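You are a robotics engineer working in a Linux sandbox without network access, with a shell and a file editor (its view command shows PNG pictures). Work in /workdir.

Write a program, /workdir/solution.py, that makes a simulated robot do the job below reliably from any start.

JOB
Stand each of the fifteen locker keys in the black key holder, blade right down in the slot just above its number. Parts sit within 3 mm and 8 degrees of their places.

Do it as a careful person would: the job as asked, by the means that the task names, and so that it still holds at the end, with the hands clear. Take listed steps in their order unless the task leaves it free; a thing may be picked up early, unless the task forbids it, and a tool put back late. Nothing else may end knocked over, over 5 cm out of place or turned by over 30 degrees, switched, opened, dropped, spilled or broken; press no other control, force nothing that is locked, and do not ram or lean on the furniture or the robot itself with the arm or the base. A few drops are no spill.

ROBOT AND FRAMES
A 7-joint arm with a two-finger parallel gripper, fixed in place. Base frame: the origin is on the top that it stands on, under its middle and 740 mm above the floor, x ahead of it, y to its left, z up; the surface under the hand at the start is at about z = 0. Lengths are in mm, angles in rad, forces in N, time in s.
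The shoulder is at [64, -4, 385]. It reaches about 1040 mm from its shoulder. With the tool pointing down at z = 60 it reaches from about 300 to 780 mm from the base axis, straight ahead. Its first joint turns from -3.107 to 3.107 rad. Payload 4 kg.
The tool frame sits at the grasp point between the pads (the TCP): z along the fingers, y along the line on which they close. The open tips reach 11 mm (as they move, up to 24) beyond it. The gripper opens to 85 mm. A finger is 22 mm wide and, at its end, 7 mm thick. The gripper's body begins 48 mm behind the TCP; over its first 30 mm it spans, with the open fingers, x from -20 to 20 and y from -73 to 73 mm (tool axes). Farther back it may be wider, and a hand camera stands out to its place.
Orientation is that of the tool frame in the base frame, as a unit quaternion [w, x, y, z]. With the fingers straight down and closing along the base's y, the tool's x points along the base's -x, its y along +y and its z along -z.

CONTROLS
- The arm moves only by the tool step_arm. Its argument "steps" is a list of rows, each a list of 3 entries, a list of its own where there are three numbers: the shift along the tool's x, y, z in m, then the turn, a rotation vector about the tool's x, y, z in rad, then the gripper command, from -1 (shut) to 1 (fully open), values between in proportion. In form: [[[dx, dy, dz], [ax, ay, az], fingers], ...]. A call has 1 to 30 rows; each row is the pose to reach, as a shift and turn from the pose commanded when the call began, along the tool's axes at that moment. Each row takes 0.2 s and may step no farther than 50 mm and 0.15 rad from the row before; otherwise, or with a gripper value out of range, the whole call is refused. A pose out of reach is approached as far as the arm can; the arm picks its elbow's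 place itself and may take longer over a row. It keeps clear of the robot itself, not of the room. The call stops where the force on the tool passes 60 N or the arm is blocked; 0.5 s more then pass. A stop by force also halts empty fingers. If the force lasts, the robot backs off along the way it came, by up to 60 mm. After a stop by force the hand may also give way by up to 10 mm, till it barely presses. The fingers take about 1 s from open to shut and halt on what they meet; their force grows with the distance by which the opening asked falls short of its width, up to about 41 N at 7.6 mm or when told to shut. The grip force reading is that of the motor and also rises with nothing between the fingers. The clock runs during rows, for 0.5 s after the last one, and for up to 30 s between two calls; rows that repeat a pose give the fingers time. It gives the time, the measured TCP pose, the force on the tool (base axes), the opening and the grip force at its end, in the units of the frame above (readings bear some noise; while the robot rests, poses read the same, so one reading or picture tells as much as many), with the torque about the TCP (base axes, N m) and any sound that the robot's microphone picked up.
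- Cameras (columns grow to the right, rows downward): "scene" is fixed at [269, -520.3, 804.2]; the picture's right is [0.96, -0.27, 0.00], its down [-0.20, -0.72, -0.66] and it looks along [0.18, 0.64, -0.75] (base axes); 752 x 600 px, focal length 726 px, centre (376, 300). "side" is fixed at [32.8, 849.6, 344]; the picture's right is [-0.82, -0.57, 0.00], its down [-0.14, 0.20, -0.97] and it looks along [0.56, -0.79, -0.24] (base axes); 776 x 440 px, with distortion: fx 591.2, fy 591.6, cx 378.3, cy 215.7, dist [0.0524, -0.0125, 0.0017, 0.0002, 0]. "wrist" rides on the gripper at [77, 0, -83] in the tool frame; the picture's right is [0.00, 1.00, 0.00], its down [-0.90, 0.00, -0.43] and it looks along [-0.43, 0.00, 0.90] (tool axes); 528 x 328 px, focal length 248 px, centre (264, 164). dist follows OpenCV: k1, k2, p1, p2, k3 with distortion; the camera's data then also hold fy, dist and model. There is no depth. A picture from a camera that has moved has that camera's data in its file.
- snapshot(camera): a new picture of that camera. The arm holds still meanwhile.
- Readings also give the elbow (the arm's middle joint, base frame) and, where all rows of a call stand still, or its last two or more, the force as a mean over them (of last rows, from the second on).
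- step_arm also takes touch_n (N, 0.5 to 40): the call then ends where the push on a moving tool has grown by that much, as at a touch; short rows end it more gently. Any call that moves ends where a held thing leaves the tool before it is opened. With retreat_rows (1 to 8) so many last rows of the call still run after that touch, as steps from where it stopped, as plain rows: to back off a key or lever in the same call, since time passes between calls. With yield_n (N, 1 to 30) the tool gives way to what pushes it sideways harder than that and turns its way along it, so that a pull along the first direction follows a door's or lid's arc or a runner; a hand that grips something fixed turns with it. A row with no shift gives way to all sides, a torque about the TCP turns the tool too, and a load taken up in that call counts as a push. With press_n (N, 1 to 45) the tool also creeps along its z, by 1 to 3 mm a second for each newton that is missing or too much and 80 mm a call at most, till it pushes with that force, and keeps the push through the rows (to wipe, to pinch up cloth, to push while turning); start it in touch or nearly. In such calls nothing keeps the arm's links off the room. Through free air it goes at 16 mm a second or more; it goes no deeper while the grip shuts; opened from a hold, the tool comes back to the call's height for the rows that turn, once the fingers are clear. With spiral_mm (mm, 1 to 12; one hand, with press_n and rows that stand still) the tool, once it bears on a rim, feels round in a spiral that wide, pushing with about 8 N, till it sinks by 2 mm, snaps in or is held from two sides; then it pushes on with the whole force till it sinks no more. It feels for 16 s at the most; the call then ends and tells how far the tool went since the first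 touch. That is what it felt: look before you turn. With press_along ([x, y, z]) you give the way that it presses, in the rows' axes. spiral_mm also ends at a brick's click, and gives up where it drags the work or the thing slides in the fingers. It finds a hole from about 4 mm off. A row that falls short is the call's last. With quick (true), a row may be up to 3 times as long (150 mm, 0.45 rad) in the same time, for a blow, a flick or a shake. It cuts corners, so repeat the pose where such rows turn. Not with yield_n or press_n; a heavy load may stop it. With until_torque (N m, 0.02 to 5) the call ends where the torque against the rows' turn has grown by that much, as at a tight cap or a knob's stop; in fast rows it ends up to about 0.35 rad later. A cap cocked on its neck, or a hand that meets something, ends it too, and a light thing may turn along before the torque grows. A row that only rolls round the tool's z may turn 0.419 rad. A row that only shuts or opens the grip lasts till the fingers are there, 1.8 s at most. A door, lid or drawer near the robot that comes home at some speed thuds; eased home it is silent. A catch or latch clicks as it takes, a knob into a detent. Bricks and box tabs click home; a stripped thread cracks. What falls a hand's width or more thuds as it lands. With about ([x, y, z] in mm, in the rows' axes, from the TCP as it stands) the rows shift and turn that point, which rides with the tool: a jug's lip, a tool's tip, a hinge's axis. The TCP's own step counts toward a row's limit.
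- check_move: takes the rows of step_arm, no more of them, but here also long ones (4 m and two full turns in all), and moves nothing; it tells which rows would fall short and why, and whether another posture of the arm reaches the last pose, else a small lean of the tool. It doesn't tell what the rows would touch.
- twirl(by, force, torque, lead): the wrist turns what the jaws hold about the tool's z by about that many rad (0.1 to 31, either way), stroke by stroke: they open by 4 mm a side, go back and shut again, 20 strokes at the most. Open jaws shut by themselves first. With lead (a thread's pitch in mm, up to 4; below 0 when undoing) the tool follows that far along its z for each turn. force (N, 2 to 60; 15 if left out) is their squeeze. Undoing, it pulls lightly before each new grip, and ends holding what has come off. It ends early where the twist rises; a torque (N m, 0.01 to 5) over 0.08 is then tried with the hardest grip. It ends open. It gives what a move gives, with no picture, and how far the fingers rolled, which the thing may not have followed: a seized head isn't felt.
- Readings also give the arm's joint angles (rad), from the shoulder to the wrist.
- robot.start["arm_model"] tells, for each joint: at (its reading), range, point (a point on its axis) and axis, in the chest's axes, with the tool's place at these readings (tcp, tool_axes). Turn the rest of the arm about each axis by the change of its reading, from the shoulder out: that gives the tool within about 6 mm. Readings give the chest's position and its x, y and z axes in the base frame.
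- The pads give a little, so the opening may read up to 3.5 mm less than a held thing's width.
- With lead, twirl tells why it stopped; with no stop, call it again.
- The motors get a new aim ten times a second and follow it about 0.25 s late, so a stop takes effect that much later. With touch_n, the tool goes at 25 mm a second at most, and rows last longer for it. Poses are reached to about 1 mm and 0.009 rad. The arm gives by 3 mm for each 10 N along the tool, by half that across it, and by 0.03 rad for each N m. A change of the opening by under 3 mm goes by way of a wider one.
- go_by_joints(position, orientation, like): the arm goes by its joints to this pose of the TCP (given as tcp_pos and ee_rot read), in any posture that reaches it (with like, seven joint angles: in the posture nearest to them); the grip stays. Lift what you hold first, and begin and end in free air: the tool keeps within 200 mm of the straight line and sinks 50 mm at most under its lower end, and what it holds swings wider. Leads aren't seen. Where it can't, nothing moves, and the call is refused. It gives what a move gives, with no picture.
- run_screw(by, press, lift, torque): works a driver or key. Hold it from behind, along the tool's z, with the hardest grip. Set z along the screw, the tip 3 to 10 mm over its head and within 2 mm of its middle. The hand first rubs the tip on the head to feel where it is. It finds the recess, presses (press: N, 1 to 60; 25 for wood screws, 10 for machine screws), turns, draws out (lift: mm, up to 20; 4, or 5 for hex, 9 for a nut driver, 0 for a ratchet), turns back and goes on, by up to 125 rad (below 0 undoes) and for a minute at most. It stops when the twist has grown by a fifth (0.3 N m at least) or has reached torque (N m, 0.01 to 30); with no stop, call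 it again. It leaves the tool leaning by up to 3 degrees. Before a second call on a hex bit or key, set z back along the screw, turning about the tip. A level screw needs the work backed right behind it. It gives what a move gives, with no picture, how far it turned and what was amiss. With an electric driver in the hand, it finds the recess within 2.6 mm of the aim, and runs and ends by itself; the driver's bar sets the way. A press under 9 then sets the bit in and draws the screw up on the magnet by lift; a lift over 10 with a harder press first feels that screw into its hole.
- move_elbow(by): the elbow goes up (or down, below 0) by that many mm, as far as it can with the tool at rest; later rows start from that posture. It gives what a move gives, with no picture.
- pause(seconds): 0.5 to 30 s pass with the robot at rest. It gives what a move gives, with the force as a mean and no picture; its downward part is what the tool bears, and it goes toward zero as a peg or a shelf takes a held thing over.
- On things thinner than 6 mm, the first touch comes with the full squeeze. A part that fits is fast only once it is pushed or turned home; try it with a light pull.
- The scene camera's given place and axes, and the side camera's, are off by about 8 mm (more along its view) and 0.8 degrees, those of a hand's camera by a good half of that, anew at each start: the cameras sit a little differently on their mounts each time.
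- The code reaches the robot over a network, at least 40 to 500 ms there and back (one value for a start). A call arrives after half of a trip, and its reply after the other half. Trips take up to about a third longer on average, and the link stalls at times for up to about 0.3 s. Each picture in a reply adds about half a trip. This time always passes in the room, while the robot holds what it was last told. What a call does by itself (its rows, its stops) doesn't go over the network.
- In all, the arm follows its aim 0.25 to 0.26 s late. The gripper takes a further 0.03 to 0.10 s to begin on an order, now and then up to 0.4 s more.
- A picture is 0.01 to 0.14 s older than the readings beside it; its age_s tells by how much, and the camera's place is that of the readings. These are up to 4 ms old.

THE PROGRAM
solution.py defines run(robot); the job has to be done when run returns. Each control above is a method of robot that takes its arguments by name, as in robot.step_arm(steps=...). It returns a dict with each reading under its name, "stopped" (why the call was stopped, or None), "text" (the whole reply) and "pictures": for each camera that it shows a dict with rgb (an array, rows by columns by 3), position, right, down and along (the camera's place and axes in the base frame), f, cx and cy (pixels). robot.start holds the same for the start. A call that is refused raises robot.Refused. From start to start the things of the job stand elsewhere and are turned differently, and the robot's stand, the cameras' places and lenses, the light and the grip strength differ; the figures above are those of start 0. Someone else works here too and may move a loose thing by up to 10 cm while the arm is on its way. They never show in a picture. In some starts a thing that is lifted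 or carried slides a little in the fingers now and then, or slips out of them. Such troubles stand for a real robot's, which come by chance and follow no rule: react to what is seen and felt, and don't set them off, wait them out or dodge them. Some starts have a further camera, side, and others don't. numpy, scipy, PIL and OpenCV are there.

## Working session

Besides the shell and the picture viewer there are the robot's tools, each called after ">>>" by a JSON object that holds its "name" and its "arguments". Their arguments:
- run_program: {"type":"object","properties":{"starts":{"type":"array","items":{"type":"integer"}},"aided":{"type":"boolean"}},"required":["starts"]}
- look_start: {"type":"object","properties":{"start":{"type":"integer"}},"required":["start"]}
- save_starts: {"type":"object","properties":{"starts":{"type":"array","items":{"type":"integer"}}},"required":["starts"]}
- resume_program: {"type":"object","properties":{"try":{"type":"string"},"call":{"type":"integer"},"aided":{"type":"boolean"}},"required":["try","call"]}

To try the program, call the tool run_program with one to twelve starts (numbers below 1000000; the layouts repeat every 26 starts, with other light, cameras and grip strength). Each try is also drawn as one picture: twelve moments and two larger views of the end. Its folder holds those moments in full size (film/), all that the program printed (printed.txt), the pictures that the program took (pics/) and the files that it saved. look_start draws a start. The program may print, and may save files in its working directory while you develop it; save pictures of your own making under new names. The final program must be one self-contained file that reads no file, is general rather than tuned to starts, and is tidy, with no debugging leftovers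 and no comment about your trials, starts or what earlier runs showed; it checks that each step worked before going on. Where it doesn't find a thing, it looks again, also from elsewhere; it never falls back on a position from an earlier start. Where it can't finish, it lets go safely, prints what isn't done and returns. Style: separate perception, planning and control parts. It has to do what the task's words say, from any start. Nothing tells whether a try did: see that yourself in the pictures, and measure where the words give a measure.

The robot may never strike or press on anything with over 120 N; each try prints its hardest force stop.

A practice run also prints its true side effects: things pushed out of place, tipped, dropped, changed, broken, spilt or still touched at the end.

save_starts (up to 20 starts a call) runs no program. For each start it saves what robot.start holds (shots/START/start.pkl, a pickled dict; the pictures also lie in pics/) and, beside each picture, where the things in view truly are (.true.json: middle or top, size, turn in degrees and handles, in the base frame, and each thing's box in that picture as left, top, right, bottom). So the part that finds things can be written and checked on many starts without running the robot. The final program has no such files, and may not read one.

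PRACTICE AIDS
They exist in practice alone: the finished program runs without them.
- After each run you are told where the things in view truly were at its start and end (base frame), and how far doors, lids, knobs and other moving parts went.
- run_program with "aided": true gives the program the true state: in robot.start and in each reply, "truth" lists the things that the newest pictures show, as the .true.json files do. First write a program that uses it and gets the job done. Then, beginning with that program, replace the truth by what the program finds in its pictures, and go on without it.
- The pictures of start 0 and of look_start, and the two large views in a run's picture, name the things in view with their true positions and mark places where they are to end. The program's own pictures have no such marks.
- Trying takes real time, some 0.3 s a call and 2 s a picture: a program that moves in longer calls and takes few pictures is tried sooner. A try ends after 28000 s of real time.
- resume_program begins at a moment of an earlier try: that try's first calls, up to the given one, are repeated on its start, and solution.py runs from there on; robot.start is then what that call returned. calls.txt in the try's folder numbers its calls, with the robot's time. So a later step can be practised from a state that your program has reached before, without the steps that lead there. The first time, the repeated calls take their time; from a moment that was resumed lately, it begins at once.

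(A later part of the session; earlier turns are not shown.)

View /workdir/pics/m0.png

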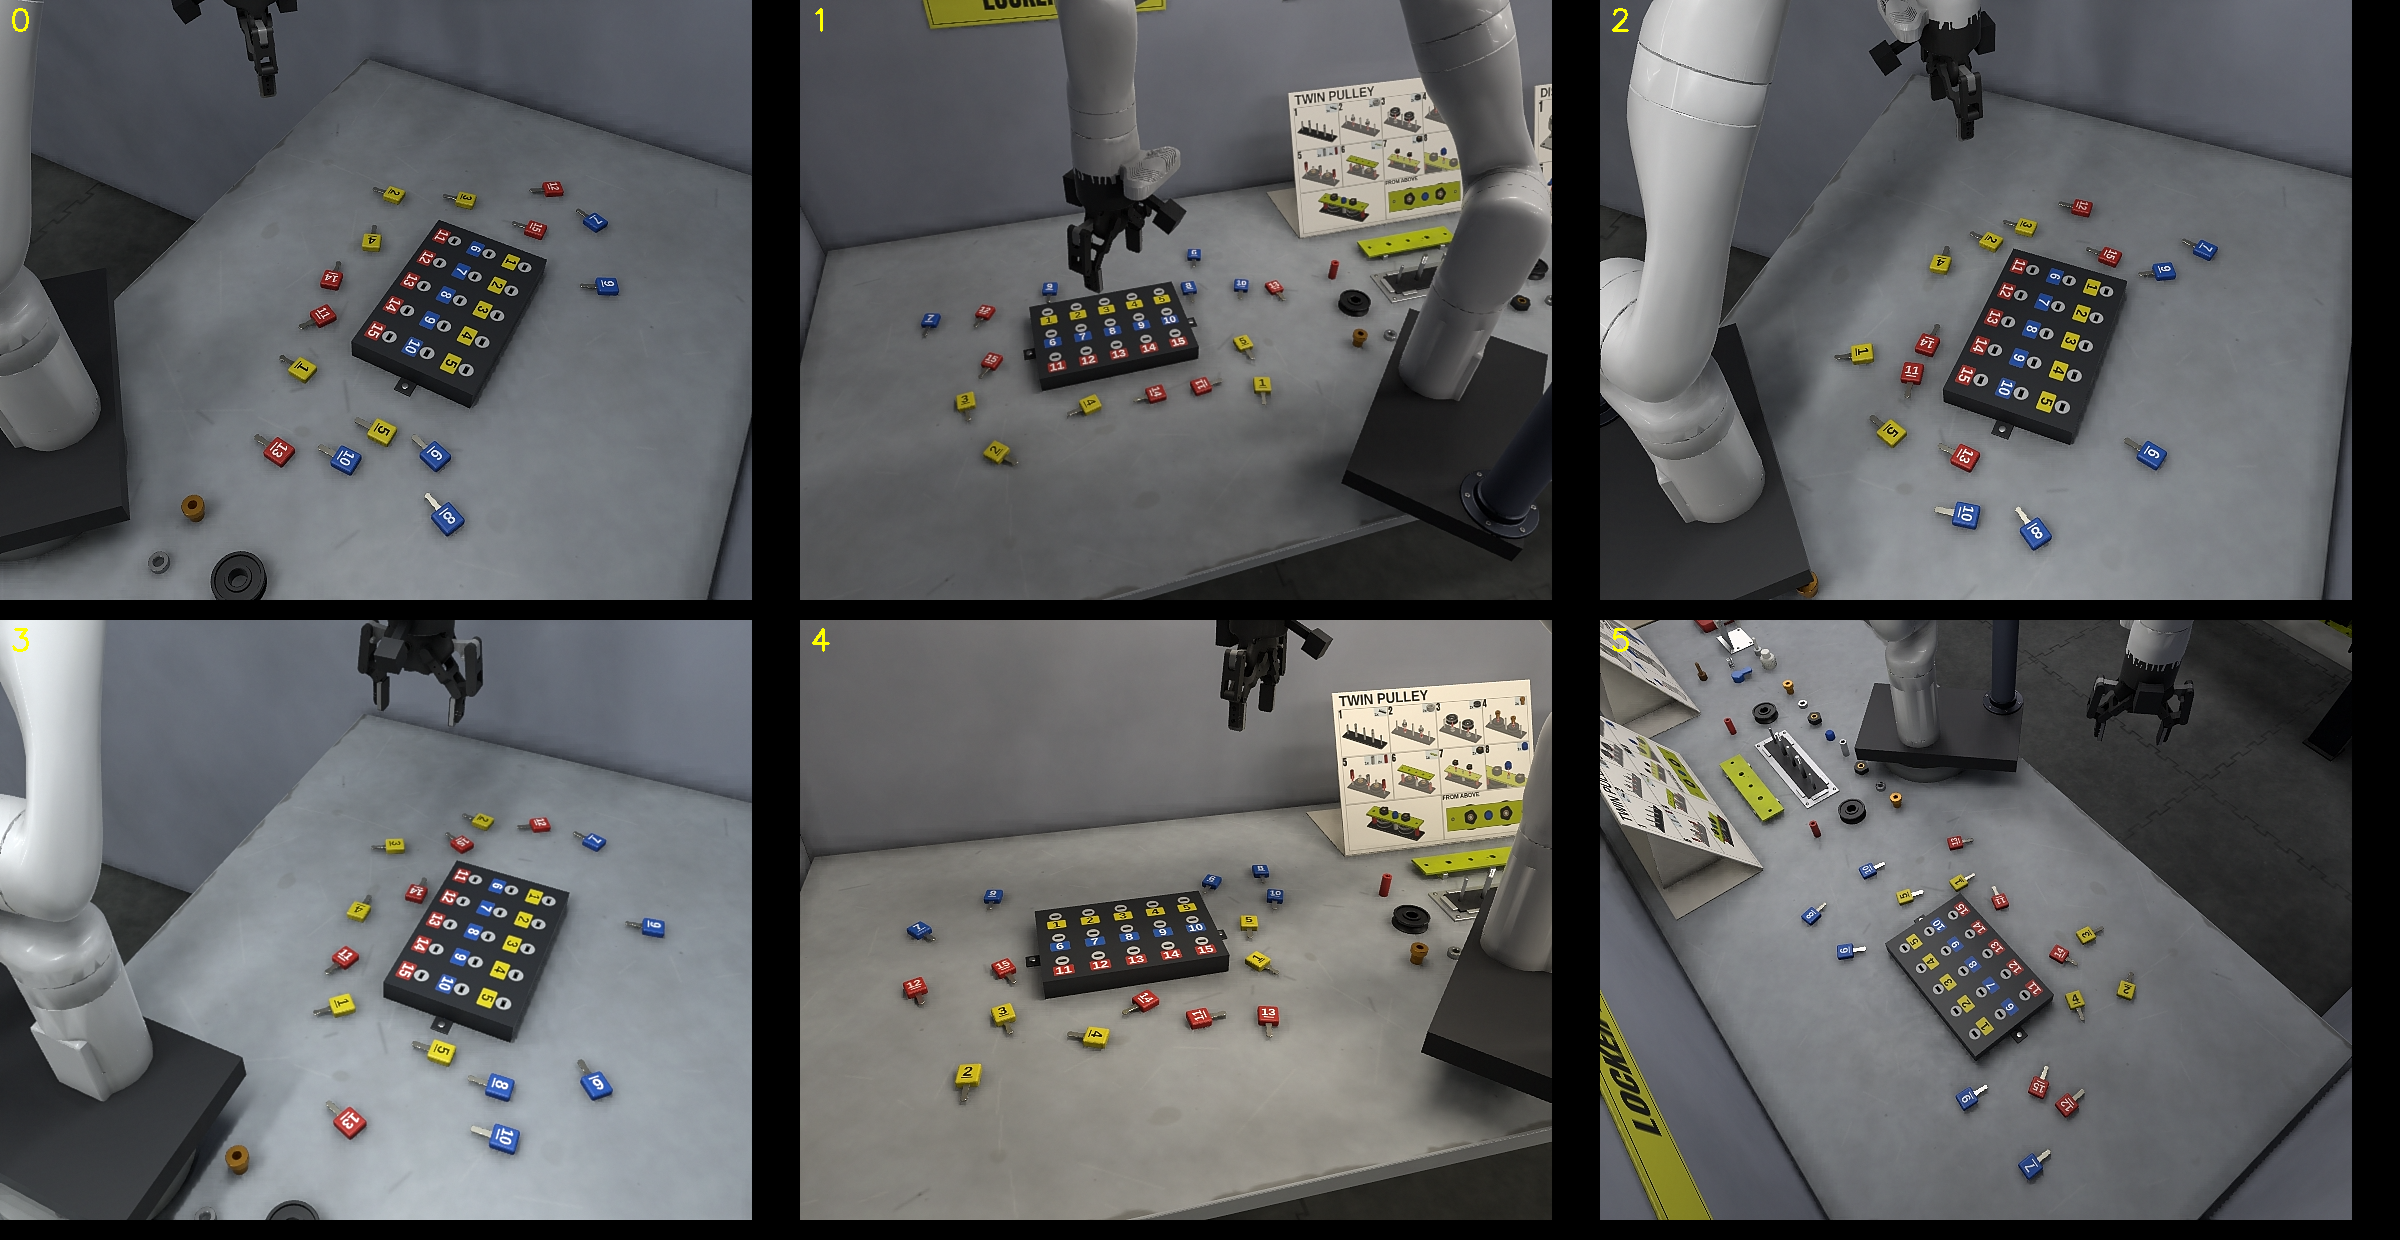

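View /workdir/pics/m6.png

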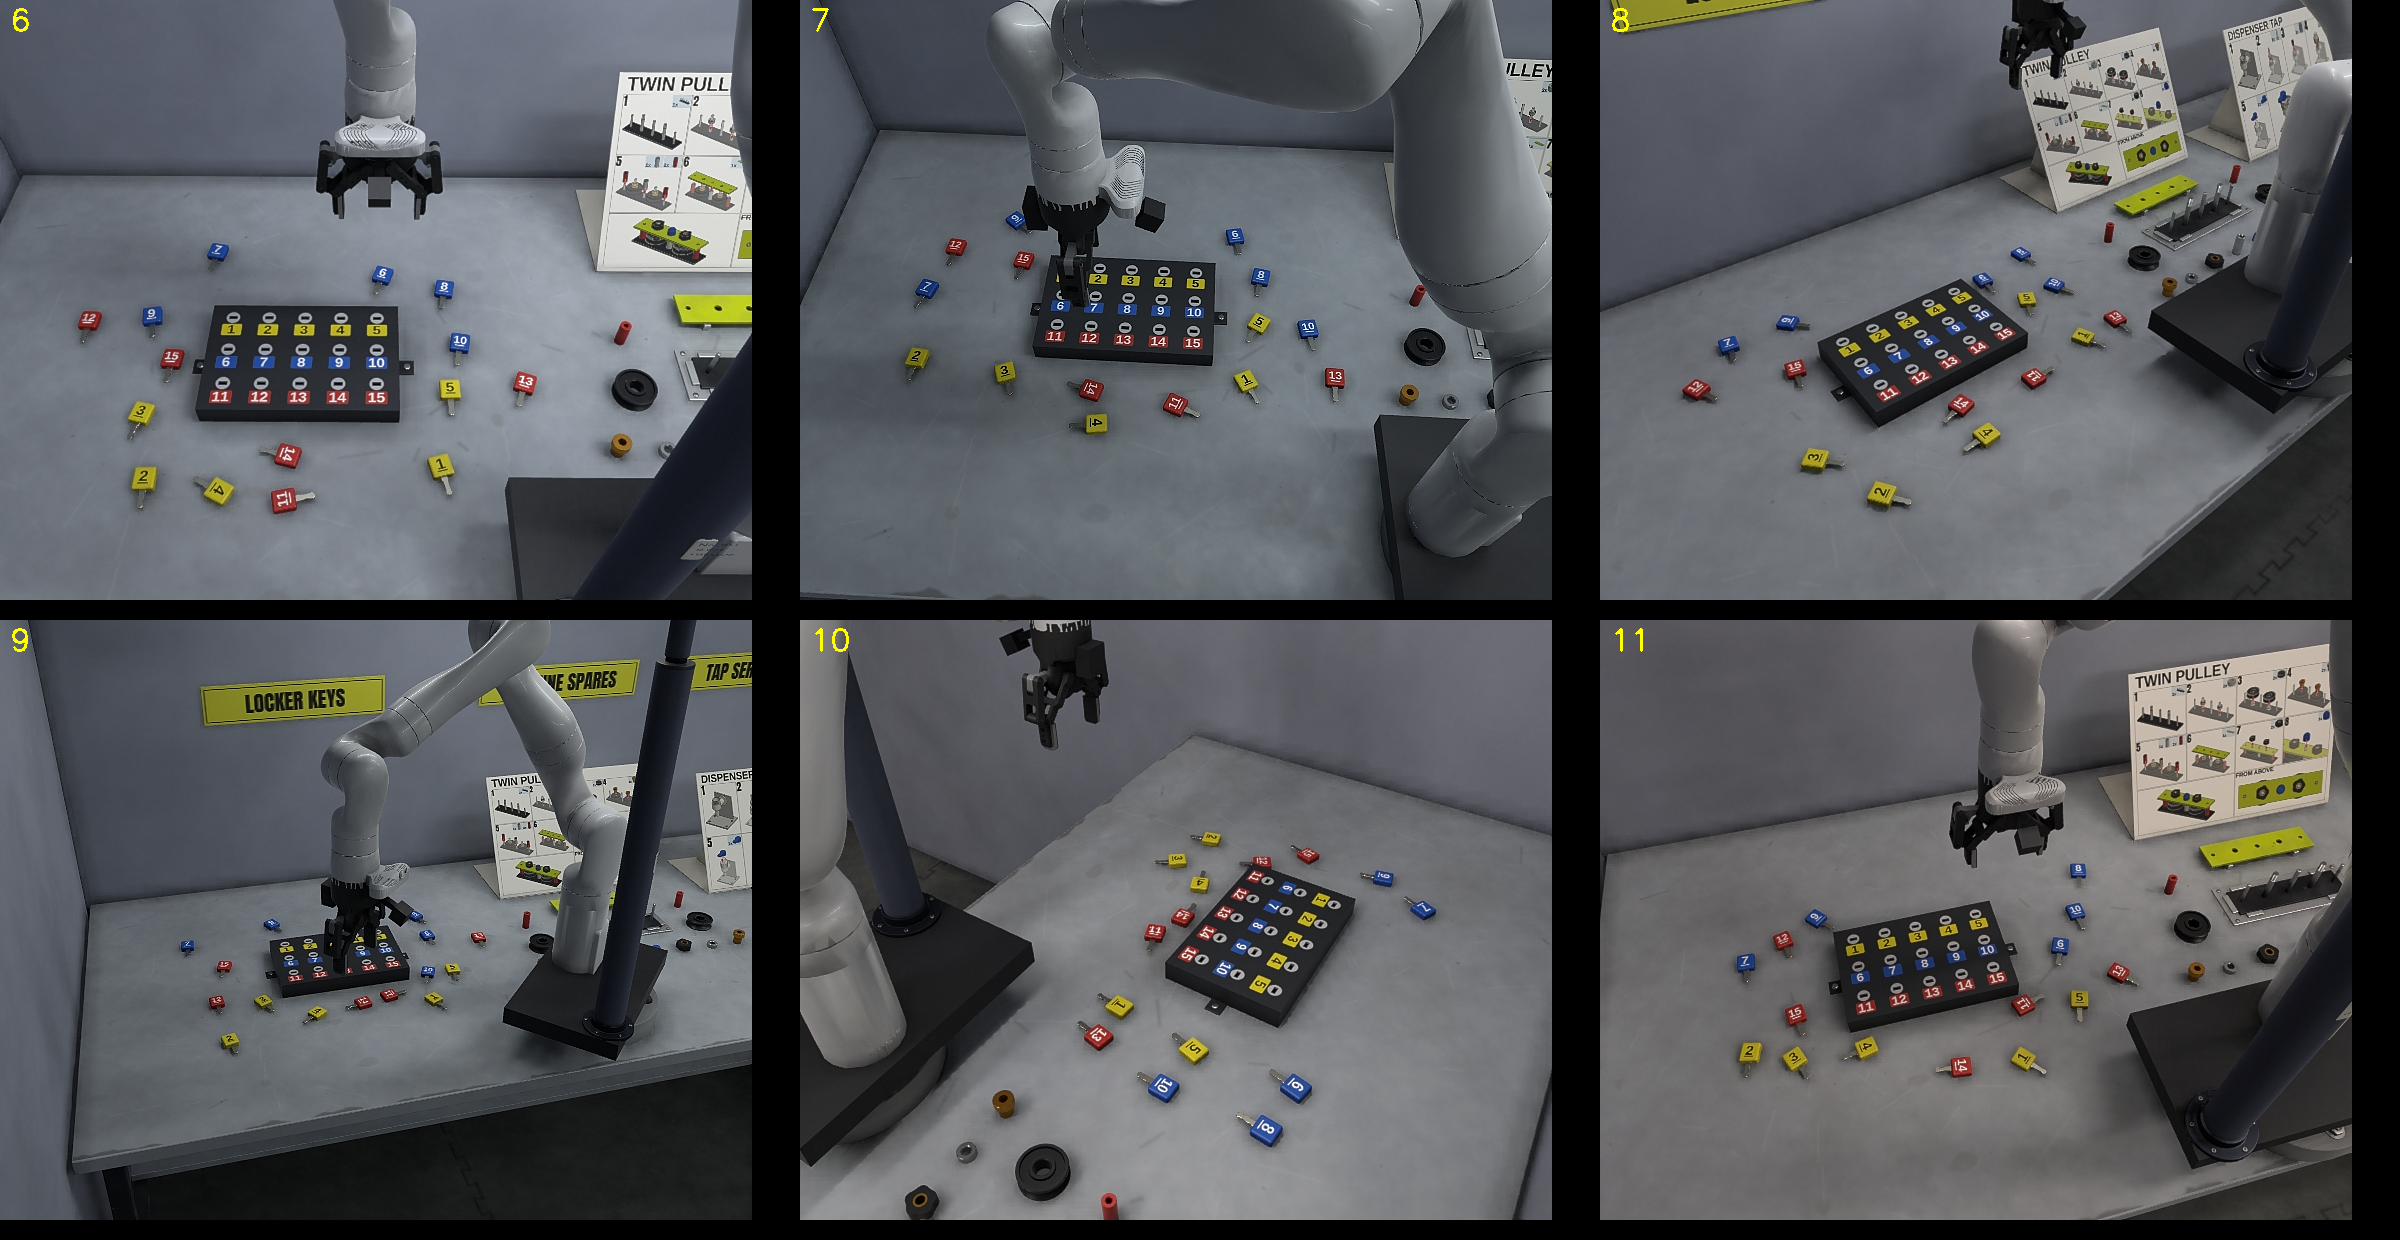

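View /workdir/pics/m18.png

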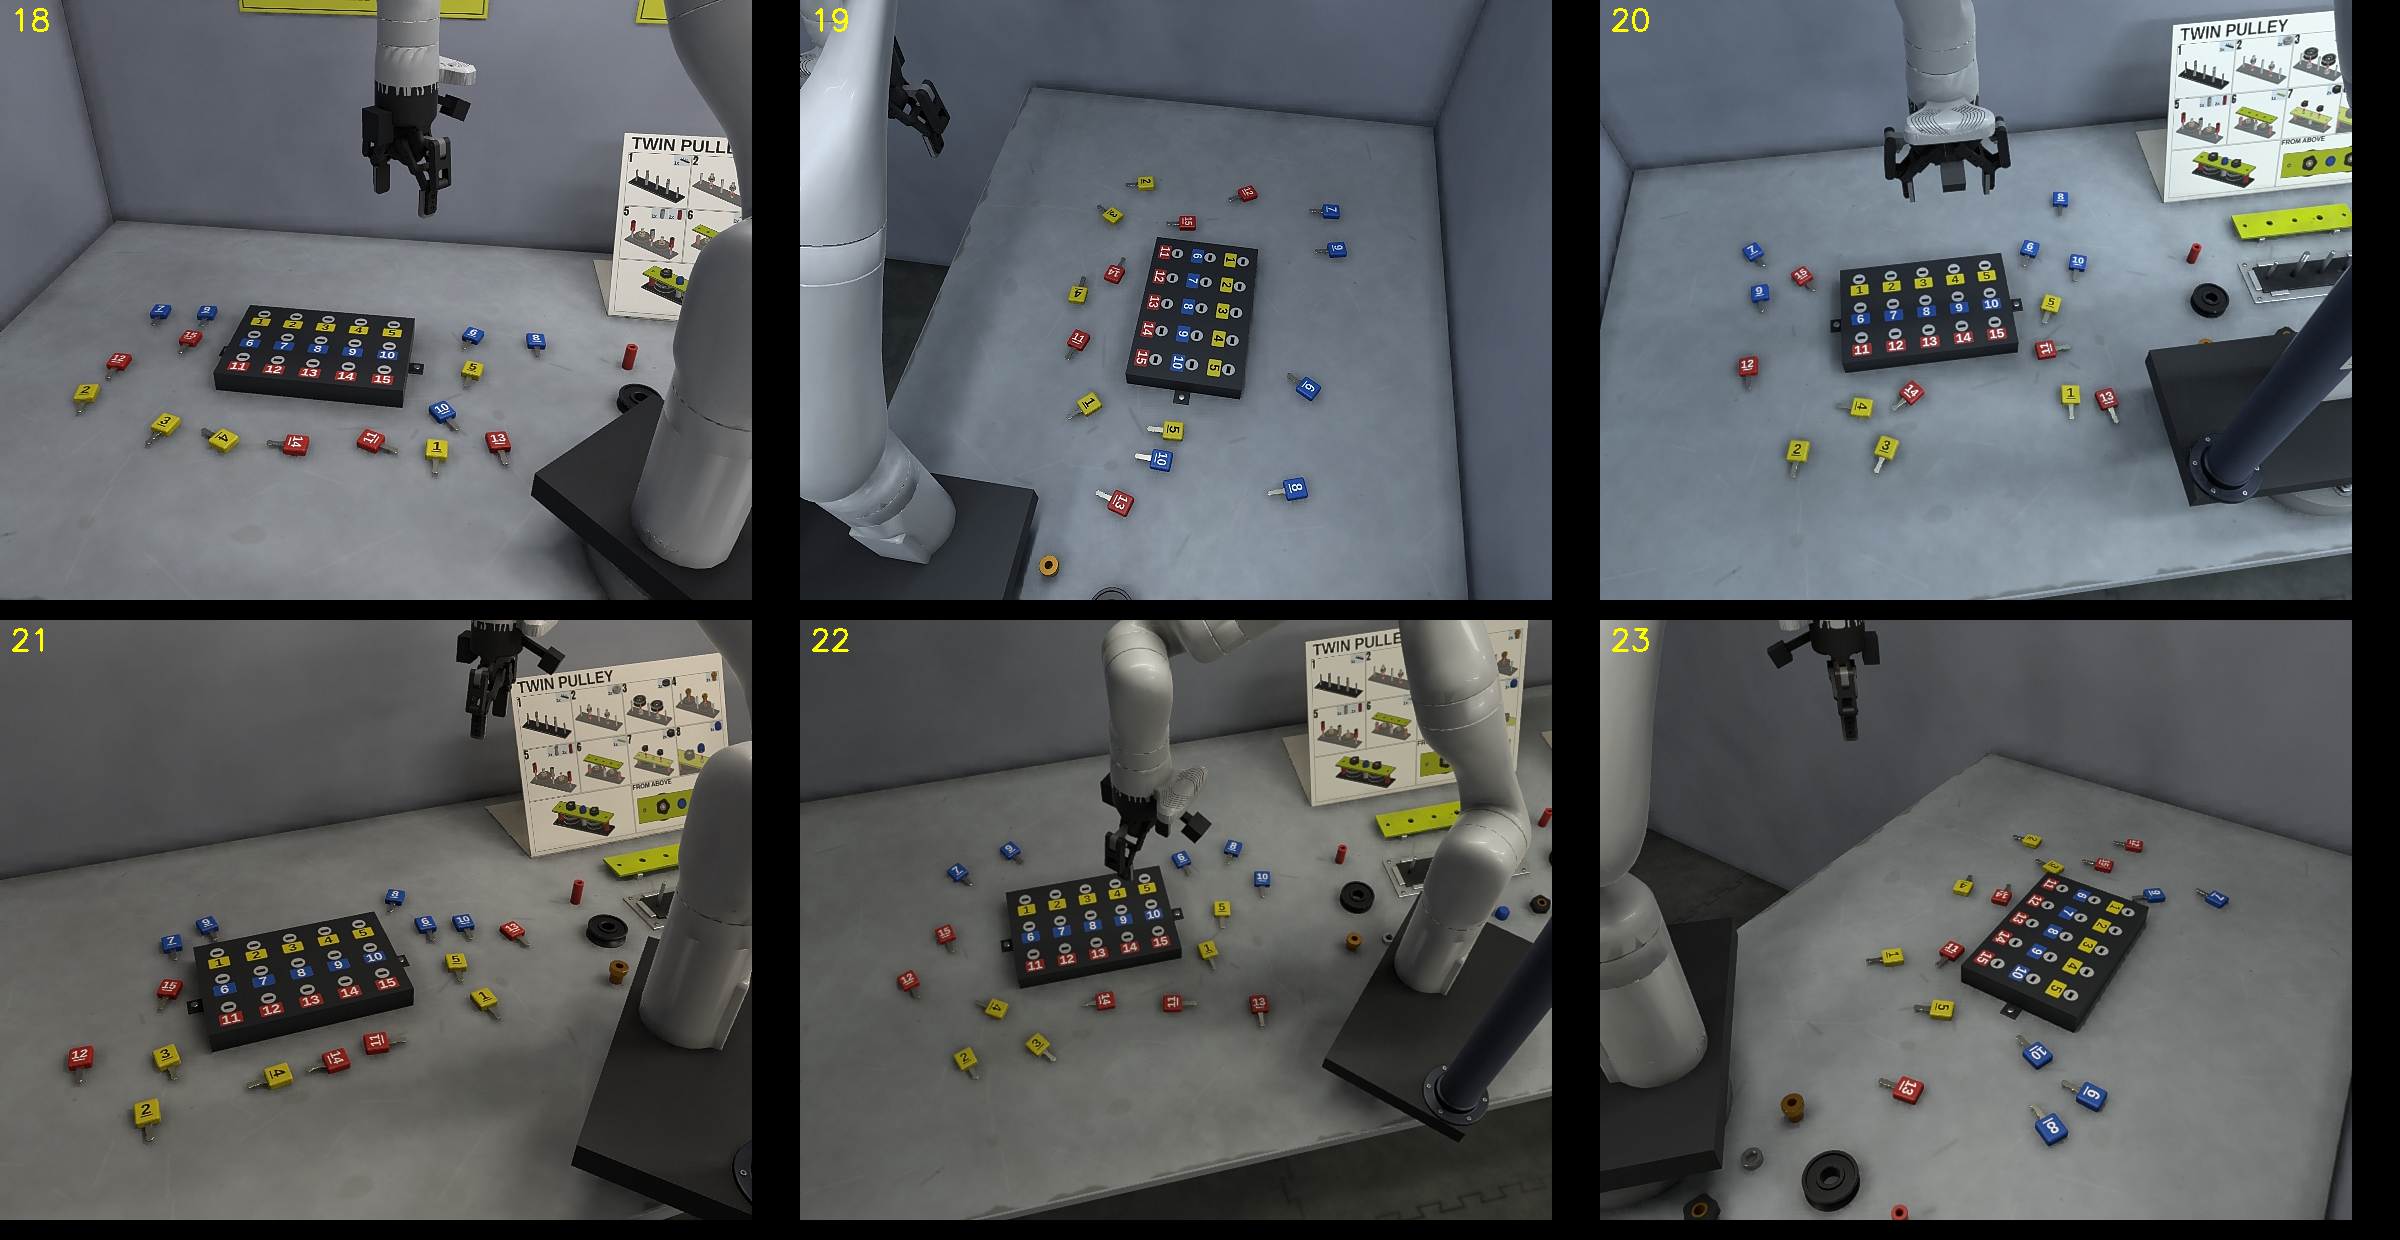

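```bash
cd /workdir; cat > lay.py <<'E'
import json,numpy as np,cv2,pickle
N='one two three four five six seven eight nine ten eleven twelve thirteen fourteen fifteen'.split()
def truth(s):
    T={}
    for c in ('scene','side','wrist'):
        for t in json.load(open(f'shots/{s}/pics/000_{c}.true.json'))['things']: T[t['name']]=t
    return T
if __name__=='__main__':
  ims=[]
  for s in range(26):
    T=truth(s)
    im=np.full((400,330,3),255,np.uint8)
    P=lambda x,y:(int(80+x/4.6),int(200-y/4.6))
    cv2.circle(im,P(60,0),10,(0,0,0),-1)
    for r in (300,780): cv2.circle(im,P(60,0),int((r-60)/4.6),(150,150,150),1)
    rs=[];rel=[]
    for n,t in T.items():
        if 'key' not in n or n.split()[1] not in N: print(s,t); continue
        k=N.index(n.split()[1]); x,y,_=t['centre']; a=np.radians(t['yaw']-90)
        col=[(0,180,220),(200,80,0),(0,0,220)][k//5]
        cv2.circle(im,P(x,y),3,col,-1); cv2.line(im,P(x,y),P(x+50*np.cos(a),y+50*np.sin(a)),col,1)
        rs.append(np.hypot(x-60,y)); rel.append((np.degrees(a-np.arctan2(-y,-(x-60)))+180)%360-180)
        if t['tilt']!=90 or t['centre'][2]!=6: print(t)
    cv2.putText(im,str(s),(5,20),0,.7,(0,0,0),2)
    print(s,len(T),len(json.load(open(f'shots/{s}/pics/000_scene.true.json'))['things']),sorted([(int(r),int(q)) for r,q in zip(rs,rel)]))
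    ims.append(im)
  ims+= [ims[0]*0]*2
  cv2.imwrite('pics/lay.png',np.vstack([np.hstack(ims[i:i+7]) for i in range(0,28,7)]))
E
python3 lay.py
```

```text
0 15 15 [(226, -38), (281, -63), (307, -28), (344, -5), (353, -36), (417, -48), (420, -150), (433, -43), (516, -144), (611, -79), (680, -62), (718, -60), (737, -24), (807, -32), (816, -84)]
1 15 15 [(237, -79), (289, -39), (329, 31), (340, -8), (385, -47), (421, -155), (450, -39), (516, -43), (524, -149), (639, -35), (681, -62), (702, -100), (711, -68), (766, -90), (848, -77)]
2 15 15 [(202, -79), (253, -13), (264, -56), (267, -46), (273, 35), (340, -56), (343, -162), (478, -165), (498, -47), (547, -89), (601, -75), (638, -70), (675, -28), (691, -68), (765, -71)]
3 15 15 [(249, -41), (271, -13), (324, 4), (364, -35), (421, -15), (422, -24), (427, -165), (512, -158), (545, -73), (565, -53), (643, -101), (711, -84), (733, -39), (761, -35), (800, -80)]
4 {'name': 'cable guard', 'centre': [280.0, -195.0, 20.0], 'size': [16.0, 15.0, 39.0], 'yaw': -135.0, 'tilt': 0, 'foot_top_z': [0.0, 39.0]}
4 16 16 [(325, -100), (325, -31), (372, -63), (376, -56), (406, 12), (445, -37), (490, -75), (499, -141), (568, 163), (677, -67), (697, -49), (716, -97), (798, -71), (812, -57), (860, -27)]
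5 15 15 [(238, -98), (302, -42), (333, -72), (354, -68), (395, -5), (436, -13), (489, -68), (557, -100), (570, -153), (662, 170), (677, -58), (752, -67), (755, -42), (802, -71), (871, -68)]
6 {'name': 'cable guard', 'centre': [386.0, 10.0, 20.0], 'size': [16.0, 15.0, 39.0], 'yaw': -90.0, 'tilt': 0, 'foot_top_z': [0.0, 39.0]}
6 16 16 [(286, -54), (300, -53), (346, -48), (392, -49), (475, 21), (485, -43), (510, -179), (565, -58), (580, 160), (664, -81), (710, -88), (713, -72), (783, -54), (788, -63), (864, -69)]
7 15 15 [(241, -25), (304, -18), (333, -12), (359, 5), (378, -62), (453, -37), (470, -155), (502, -172), (547, -13), (613, -48), (728, -64), (756, -79), (799, 0), (822, -79), (840, -65)]
8 {'name': 'cable guard', 'centre': [386.0, 10.0, 20.0], 'size': [16.0, 15.0, 39.0], 'yaw': -90.0, 'tilt': 0, 'foot_top_z': [0.0, 39.0]}
8 16 16 [(226, -57), (283, -39), (328, -14), (376, -74), (385, 19), (415, -22), (455, -46), (515, -167), (525, -148), (655, -47), (714, -31), (737, -75), (755, -11), (844, -66), (869, -39)]
9 15 15 [(246, -56), (267, -54), (273, -22), (296, -83), (356, 28), (357, -27), (430, -156), (434, -1), (520, -136), (613, -53), (680, -75), (688, -23), (710, -72), (726, -84), (831, -66)]
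10 15 15 [(255, -61), (297, -64), (325, -34), (369, -56), (411, 37), (448, -28), (487, -160), (487, -43), (562, -146), (569, -48), (660, -68), (661, -44), (745, -90), (796, -50), (805, -81)]
11 {'name': 'brass bush', 'centre': [206.0, 50.0, 14.0], 'size': [25.0, 24.0, 28.0], 'yaw': -90.0, 'tilt': 0, 'foot_top_z': [0.0, 28.0], 'box': [0, 0, 33, 27]}
11 16 16 [(234, -2), (286, -78), (348, -69), (360, -37), (362, -30), (363, 41), (428, -36), (474, -177), (615, -154), (702, -53), (716, -61), (748, -15), (777, -90), (783, -47), (829, -68)]
12 15 15 [(94, 30), (112, -20), (189, -44), (197, -33), (244, -32), (296, 27), (358, -178), (401, -8), (436, 57), (454, 45), (470, 27), (547, 51), (550, 58), (570, 45), (604, 26)]
13 15 15 [(280, -22), (313, -49), (314, -100), (343, -11), (375, 47), (415, 9), (427, -13), (493, -174), (495, -139), (611, -54), (645, -93), (691, -88), (742, -60), (768, -71), (823, -34)]
14 {'name': 'cable guard', 'centre': [280.0, -266.0, 20.0], 'size': [16.0, 15.0, 39.0], 'yaw': -135.0, 'tilt': 0, 'foot_top_z': [0.0, 39.0]}
14 16 16 [(239, 7), (305, -76), (323, -30), (327, 6), (349, -47), (358, 26), (443, -7), (534, -67), (548, -132), (639, -51), (645, -153), (693, -49), (696, -77), (765, -60), (823, -90)]
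15 15 15 [(259, -41), (304, -57), (326, -30), (352, -44), (384, -48), (384, 21), (462, -140), (511, -78), (569, -67), (570, -154), (719, -106), (725, -23), (753, -76), (753, -47), (863, -27)]
16 {'name': 'brass bush', 'centre': [181.0, -110.0, 14.0], 'size': [25.0, 24.0, 28.0], 'yaw': -135.0, 'tilt': 0, 'foot_top_z': [0.0, 28.0]}
16 16 16 [(248, -45), (275, -69), (349, -39), (397, 6), (410, 10), (421, -27), (442, -142), (486, -45), (511, 174), (679, -53), (687, -33), (712, -40), (721, -29), (751, -63), (784, -74)]
17 {'name': 'cable guard', 'centre': [315.0, -231.0, 20.0], 'size': [16.0, 15.0, 39.0], 'yaw': -135.0, 'tilt': 0, 'foot_top_z': [0.0, 39.0]}
17 16 16 [(228, -20), (331, -78), (355, -24), (359, -49), (400, -54), (409, -5), (446, -18), (455, -153), (504, 169), (639, -95), (690, -68), (750, -67), (780, -14), (805, -92), (834, -49)]
18 {'name': 'brass bush', 'centre': [-75.0, -146.0, 14.0], 'size': [25.0, 24.0, 28.0], 'yaw': 135.0, 'tilt': 0, 'foot_top_z': [0.0, 28.0], 'box': [510, 0, 528, 20]}
18 16 16 [(237, -28), (282, -58), (321, -9), (353, 7), (376, -46), (418, -10), (455, -48), (456, -160), (546, 171), (622, -91), (724, -68), (758, -53), (759, -63), (771, -71), (821, -55)]
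19 15 15 [(235, -37), (261, -13), (305, -33), (339, -34), (340, 1), (441, -168), (476, 1), (504, -178), (560, -64), (615, -113), (646, -60), (701, -64), (763, -32), (766, -36), (828, -50)]
20 15 15 [(267, -75), (324, -91), (356, 25), (382, -84), (383, -62), (467, -73), (500, -43), (570, -132), (603, -116), (647, 172), (726, -101), (785, -33), (816, -76), (843, -64), (889, -33)]
21 {'name': 'cable guard', 'centre': [245.0, -301.0, 20.0], 'size': [16.0, 15.0, 39.0], 'yaw': -135.0, 'tilt': 0, 'foot_top_z': [0.0, 39.0]}
21 16 16 [(225, -34), (293, 3), (296, -44), (335, 18), (349, -23), (383, -29), (404, -155), (470, -55), (473, -158), (599, -59), (607, -76), (644, -86), (659, -34), (685, -51), (707, -74)]
22 {'name': 'brass bush', 'centre': [181.0, -40.0, 14.0], 'size': [25.0, 24.0, 28.0], 'yaw': -135.0, 'tilt': 0, 'foot_top_z': [0.0, 28.0]}
22 16 16 [(244, -90), (317, -47), (329, -57), (337, -61), (372, -1), (406, -63), (452, -27), (503, -170), (592, -51), (675, 158), (705, -66), (732, -23), (770, -55), (796, -25), (808, -54)]
23 15 15 [(243, -27), (315, -36), (320, -38), (389, 14), (412, -64), (412, -58), (460, -35), (538, -162), (559, -158), (675, -90), (718, -82), (742, -24), (743, -64), (833, -76), (835, -60)]
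24 15 15 [(222, -2), (276, -18), (329, -33), (401, 18), (415, -20), (481, -20), (484, -176), (514, -34), (545, -175), (640, -51), (684, -78), (700, -107), (709, -71), (725, -76), (810, -20)]
25 {'name': 'cable guard', 'centre': [280.0, -266.0, 20.0], 'size': [16.0, 15.0, 39.0], 'yaw': -135.0, 'tilt': 0, 'foot_top_z': [0.0, 39.0]}
25 16 16 [(250, -41), (303, -62), (322, -1), (322, 8), (361, 15), (399, -33), (431, 163), (446, -37), (472, -148), (645, -58), (711, -66), (736, -84), (740, -71), (790, -51), (841, -27)]
```

View /workdir/pics/lay.png

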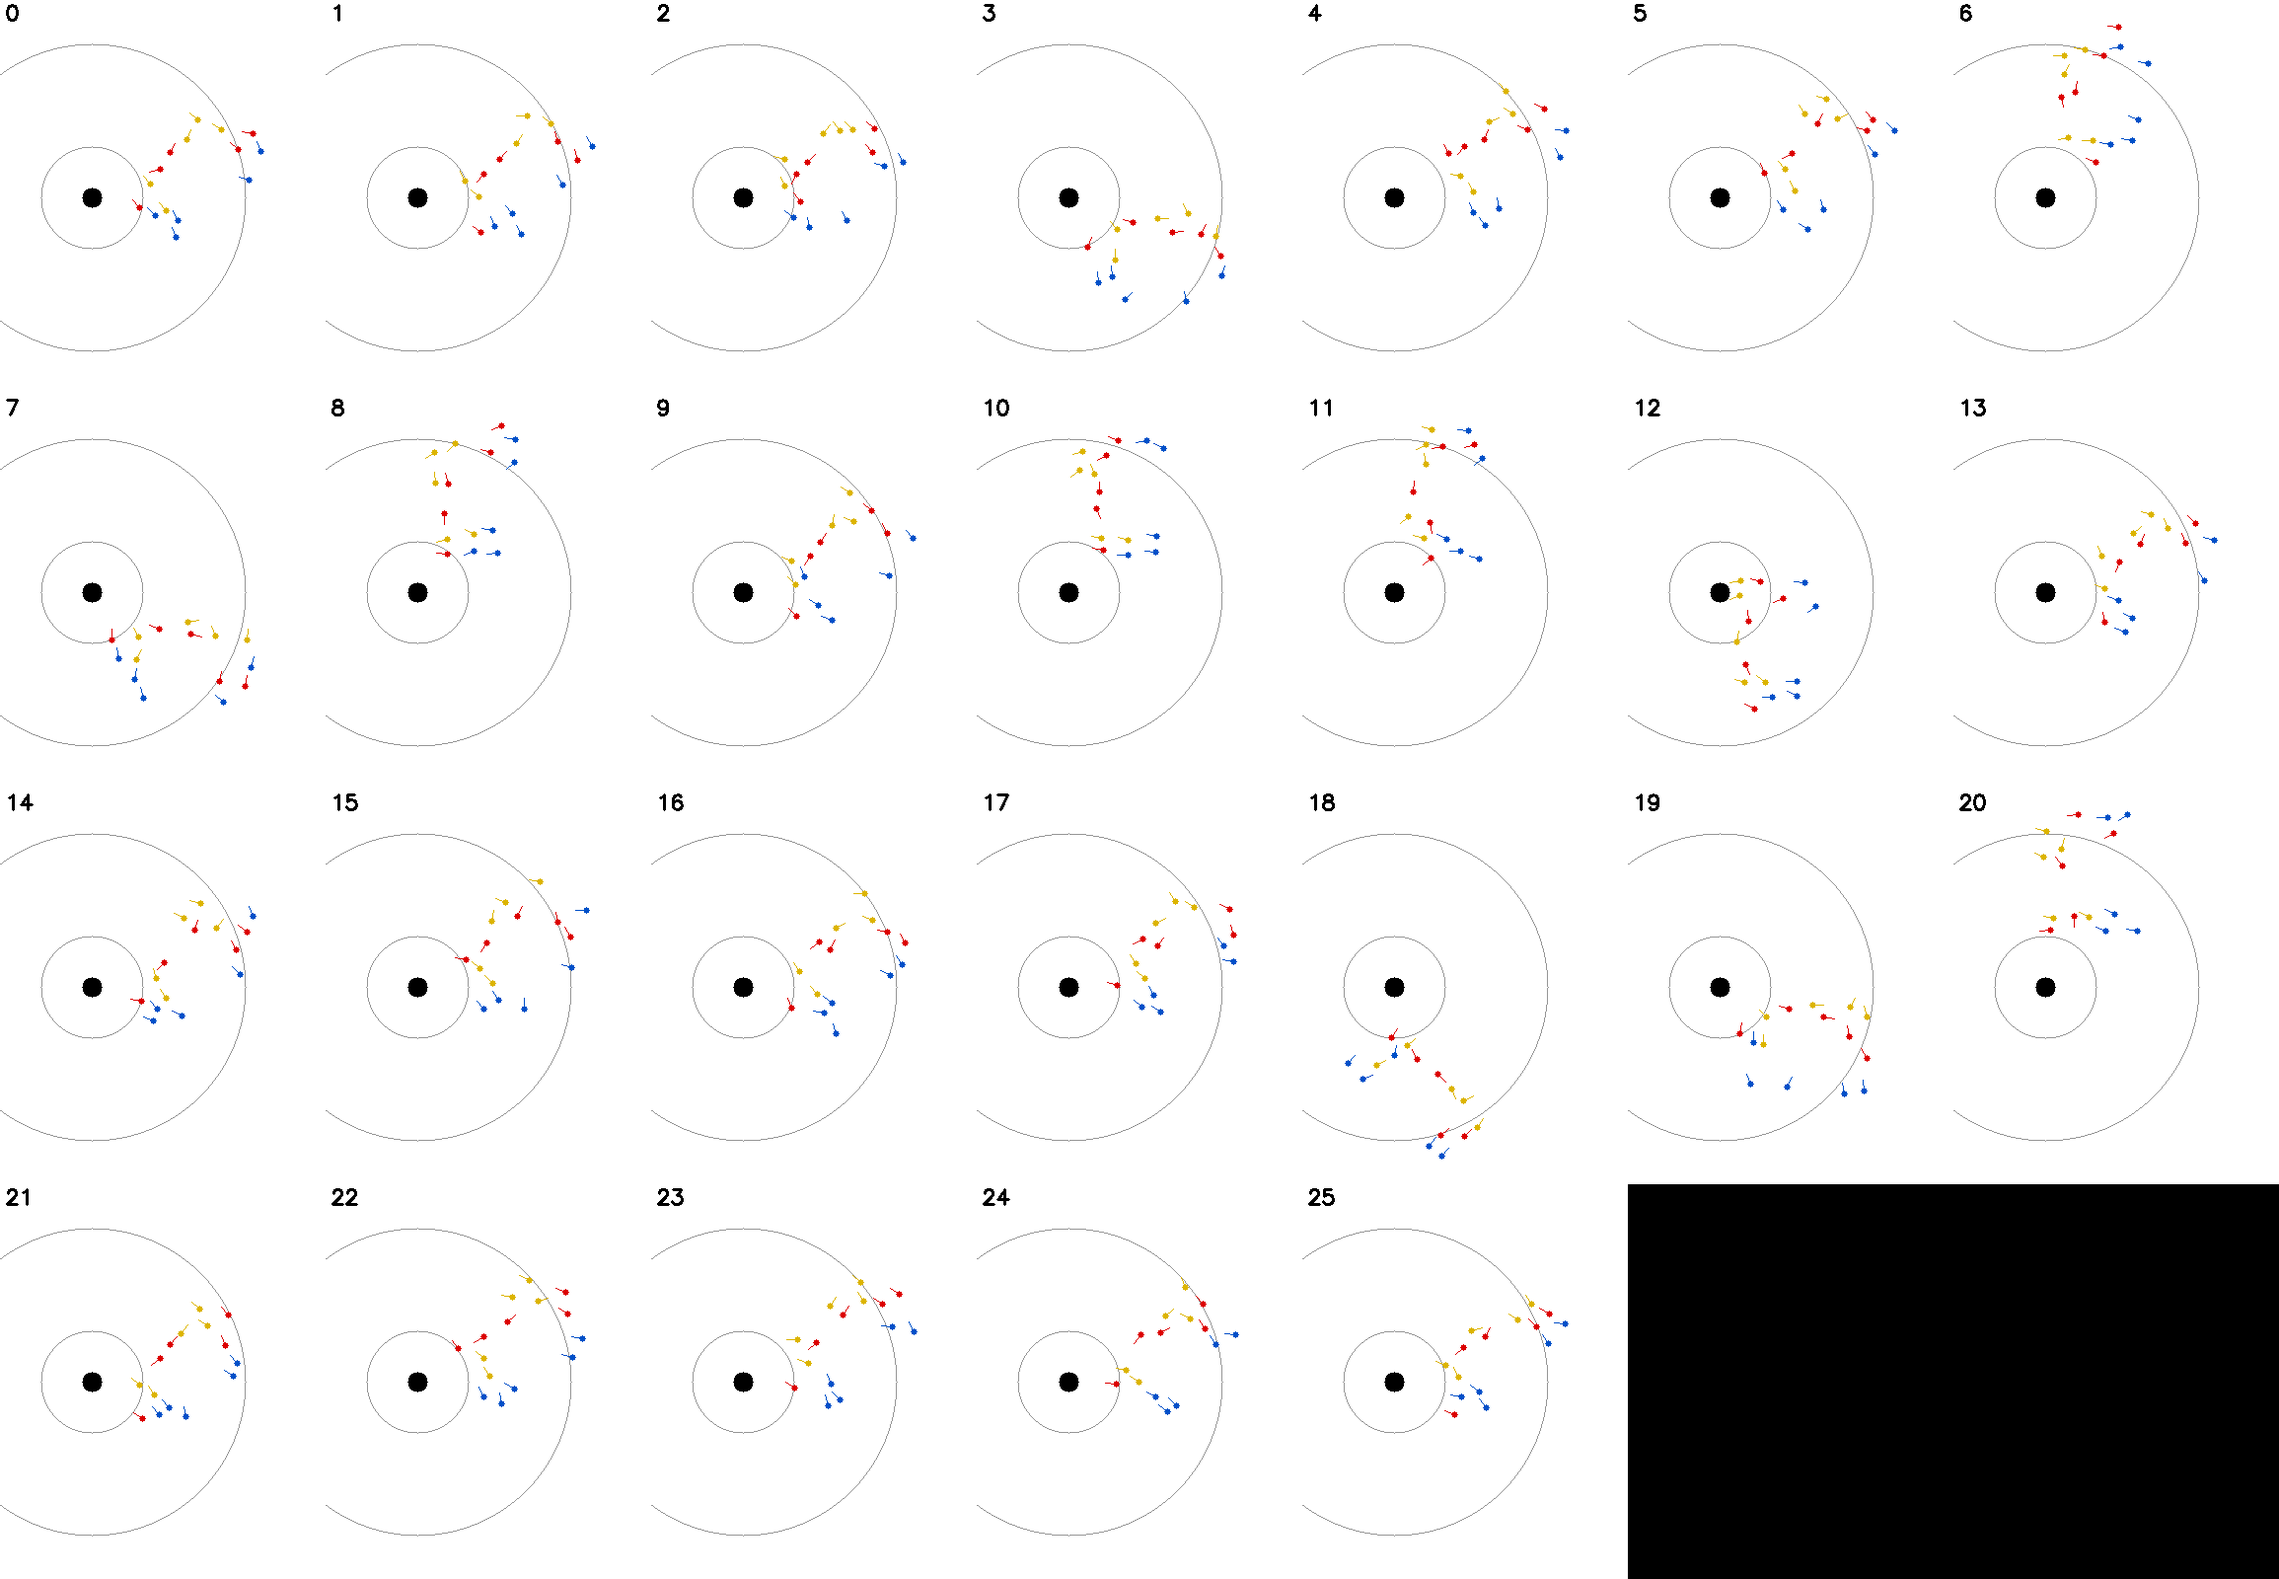

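View /workdir/pics/m12.png

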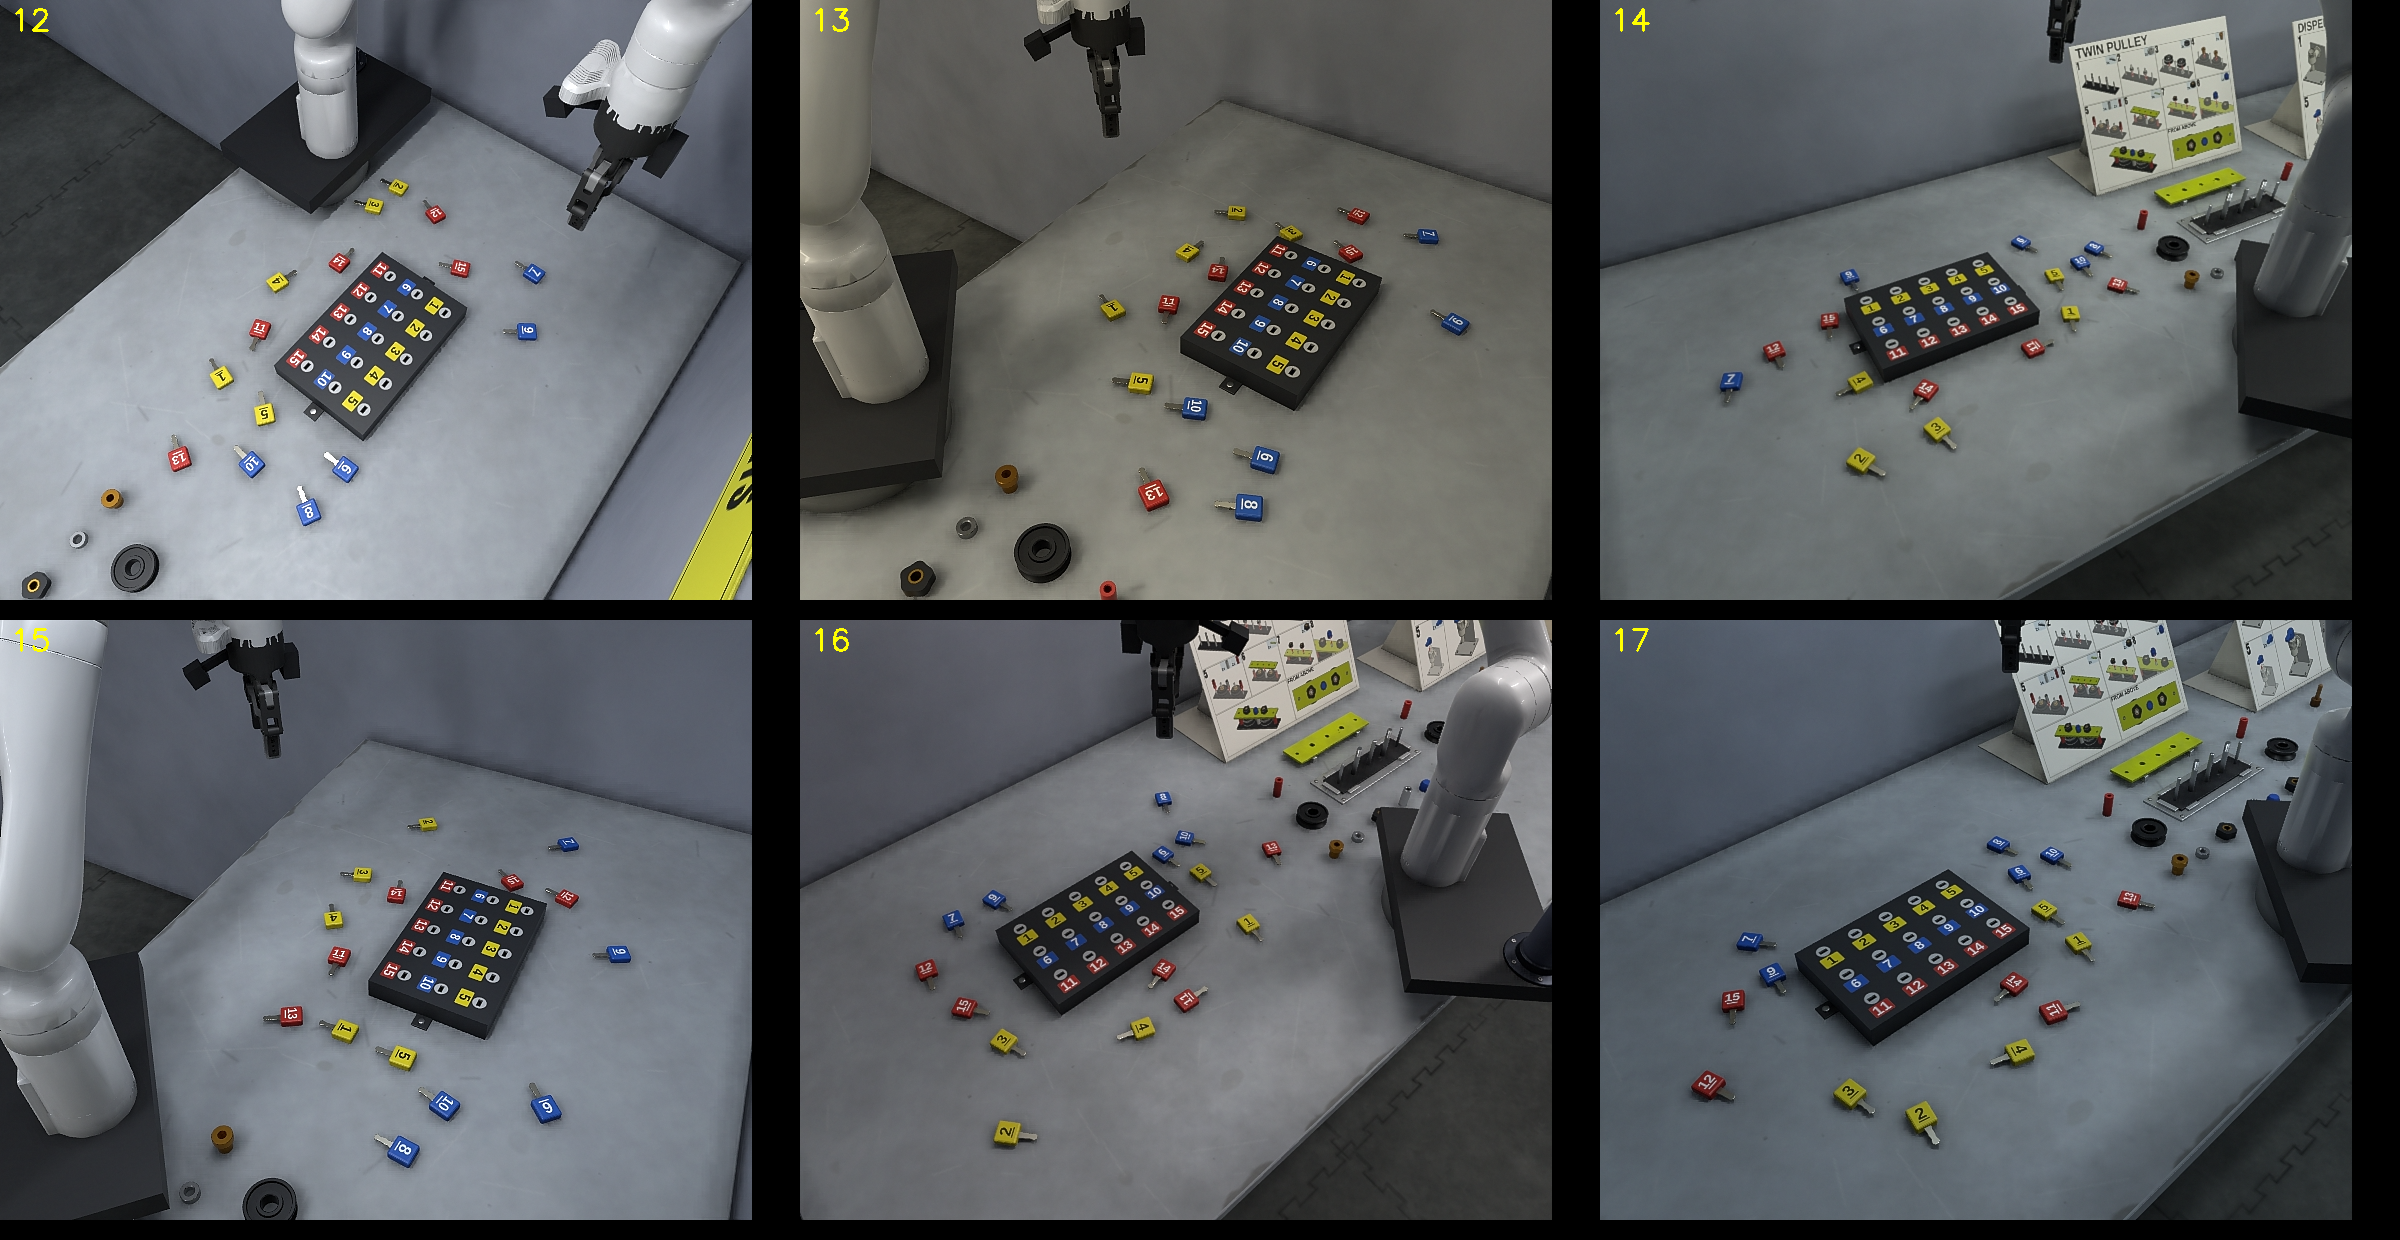

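>>> {"name": "look_start", "arguments": {"start": 12}}

```text
time: 0.0
tcp_pos: [520.8, -33.3, 326.9]
ee_rot: [0.0, -0.001, 1.0, 0.0]
ft_force: [0.3, 0.2, 0.2]
torque: [-0.02, -0.02, 0.0]
gripper_width: 85.1
grasp_force: 0.1
joint angles: [0.506, 0.539, 0.915, 1.59, -0.447, 1.234, -2.651]
elbow: [256.3, 100.8, 742.1]
chest position: [-0.1, 0.3, 384.9]
chest axes: [[1.0, 0.0004, 0.0], [-0.0004, 1.0, 0.0], [0.0, 0.0, 1.0]]
pictures: runs/003_start12/pics/000_scene.png, runs/003_start12/pics/000_wrist.png, runs/003_start12/pics/000_side.png
```

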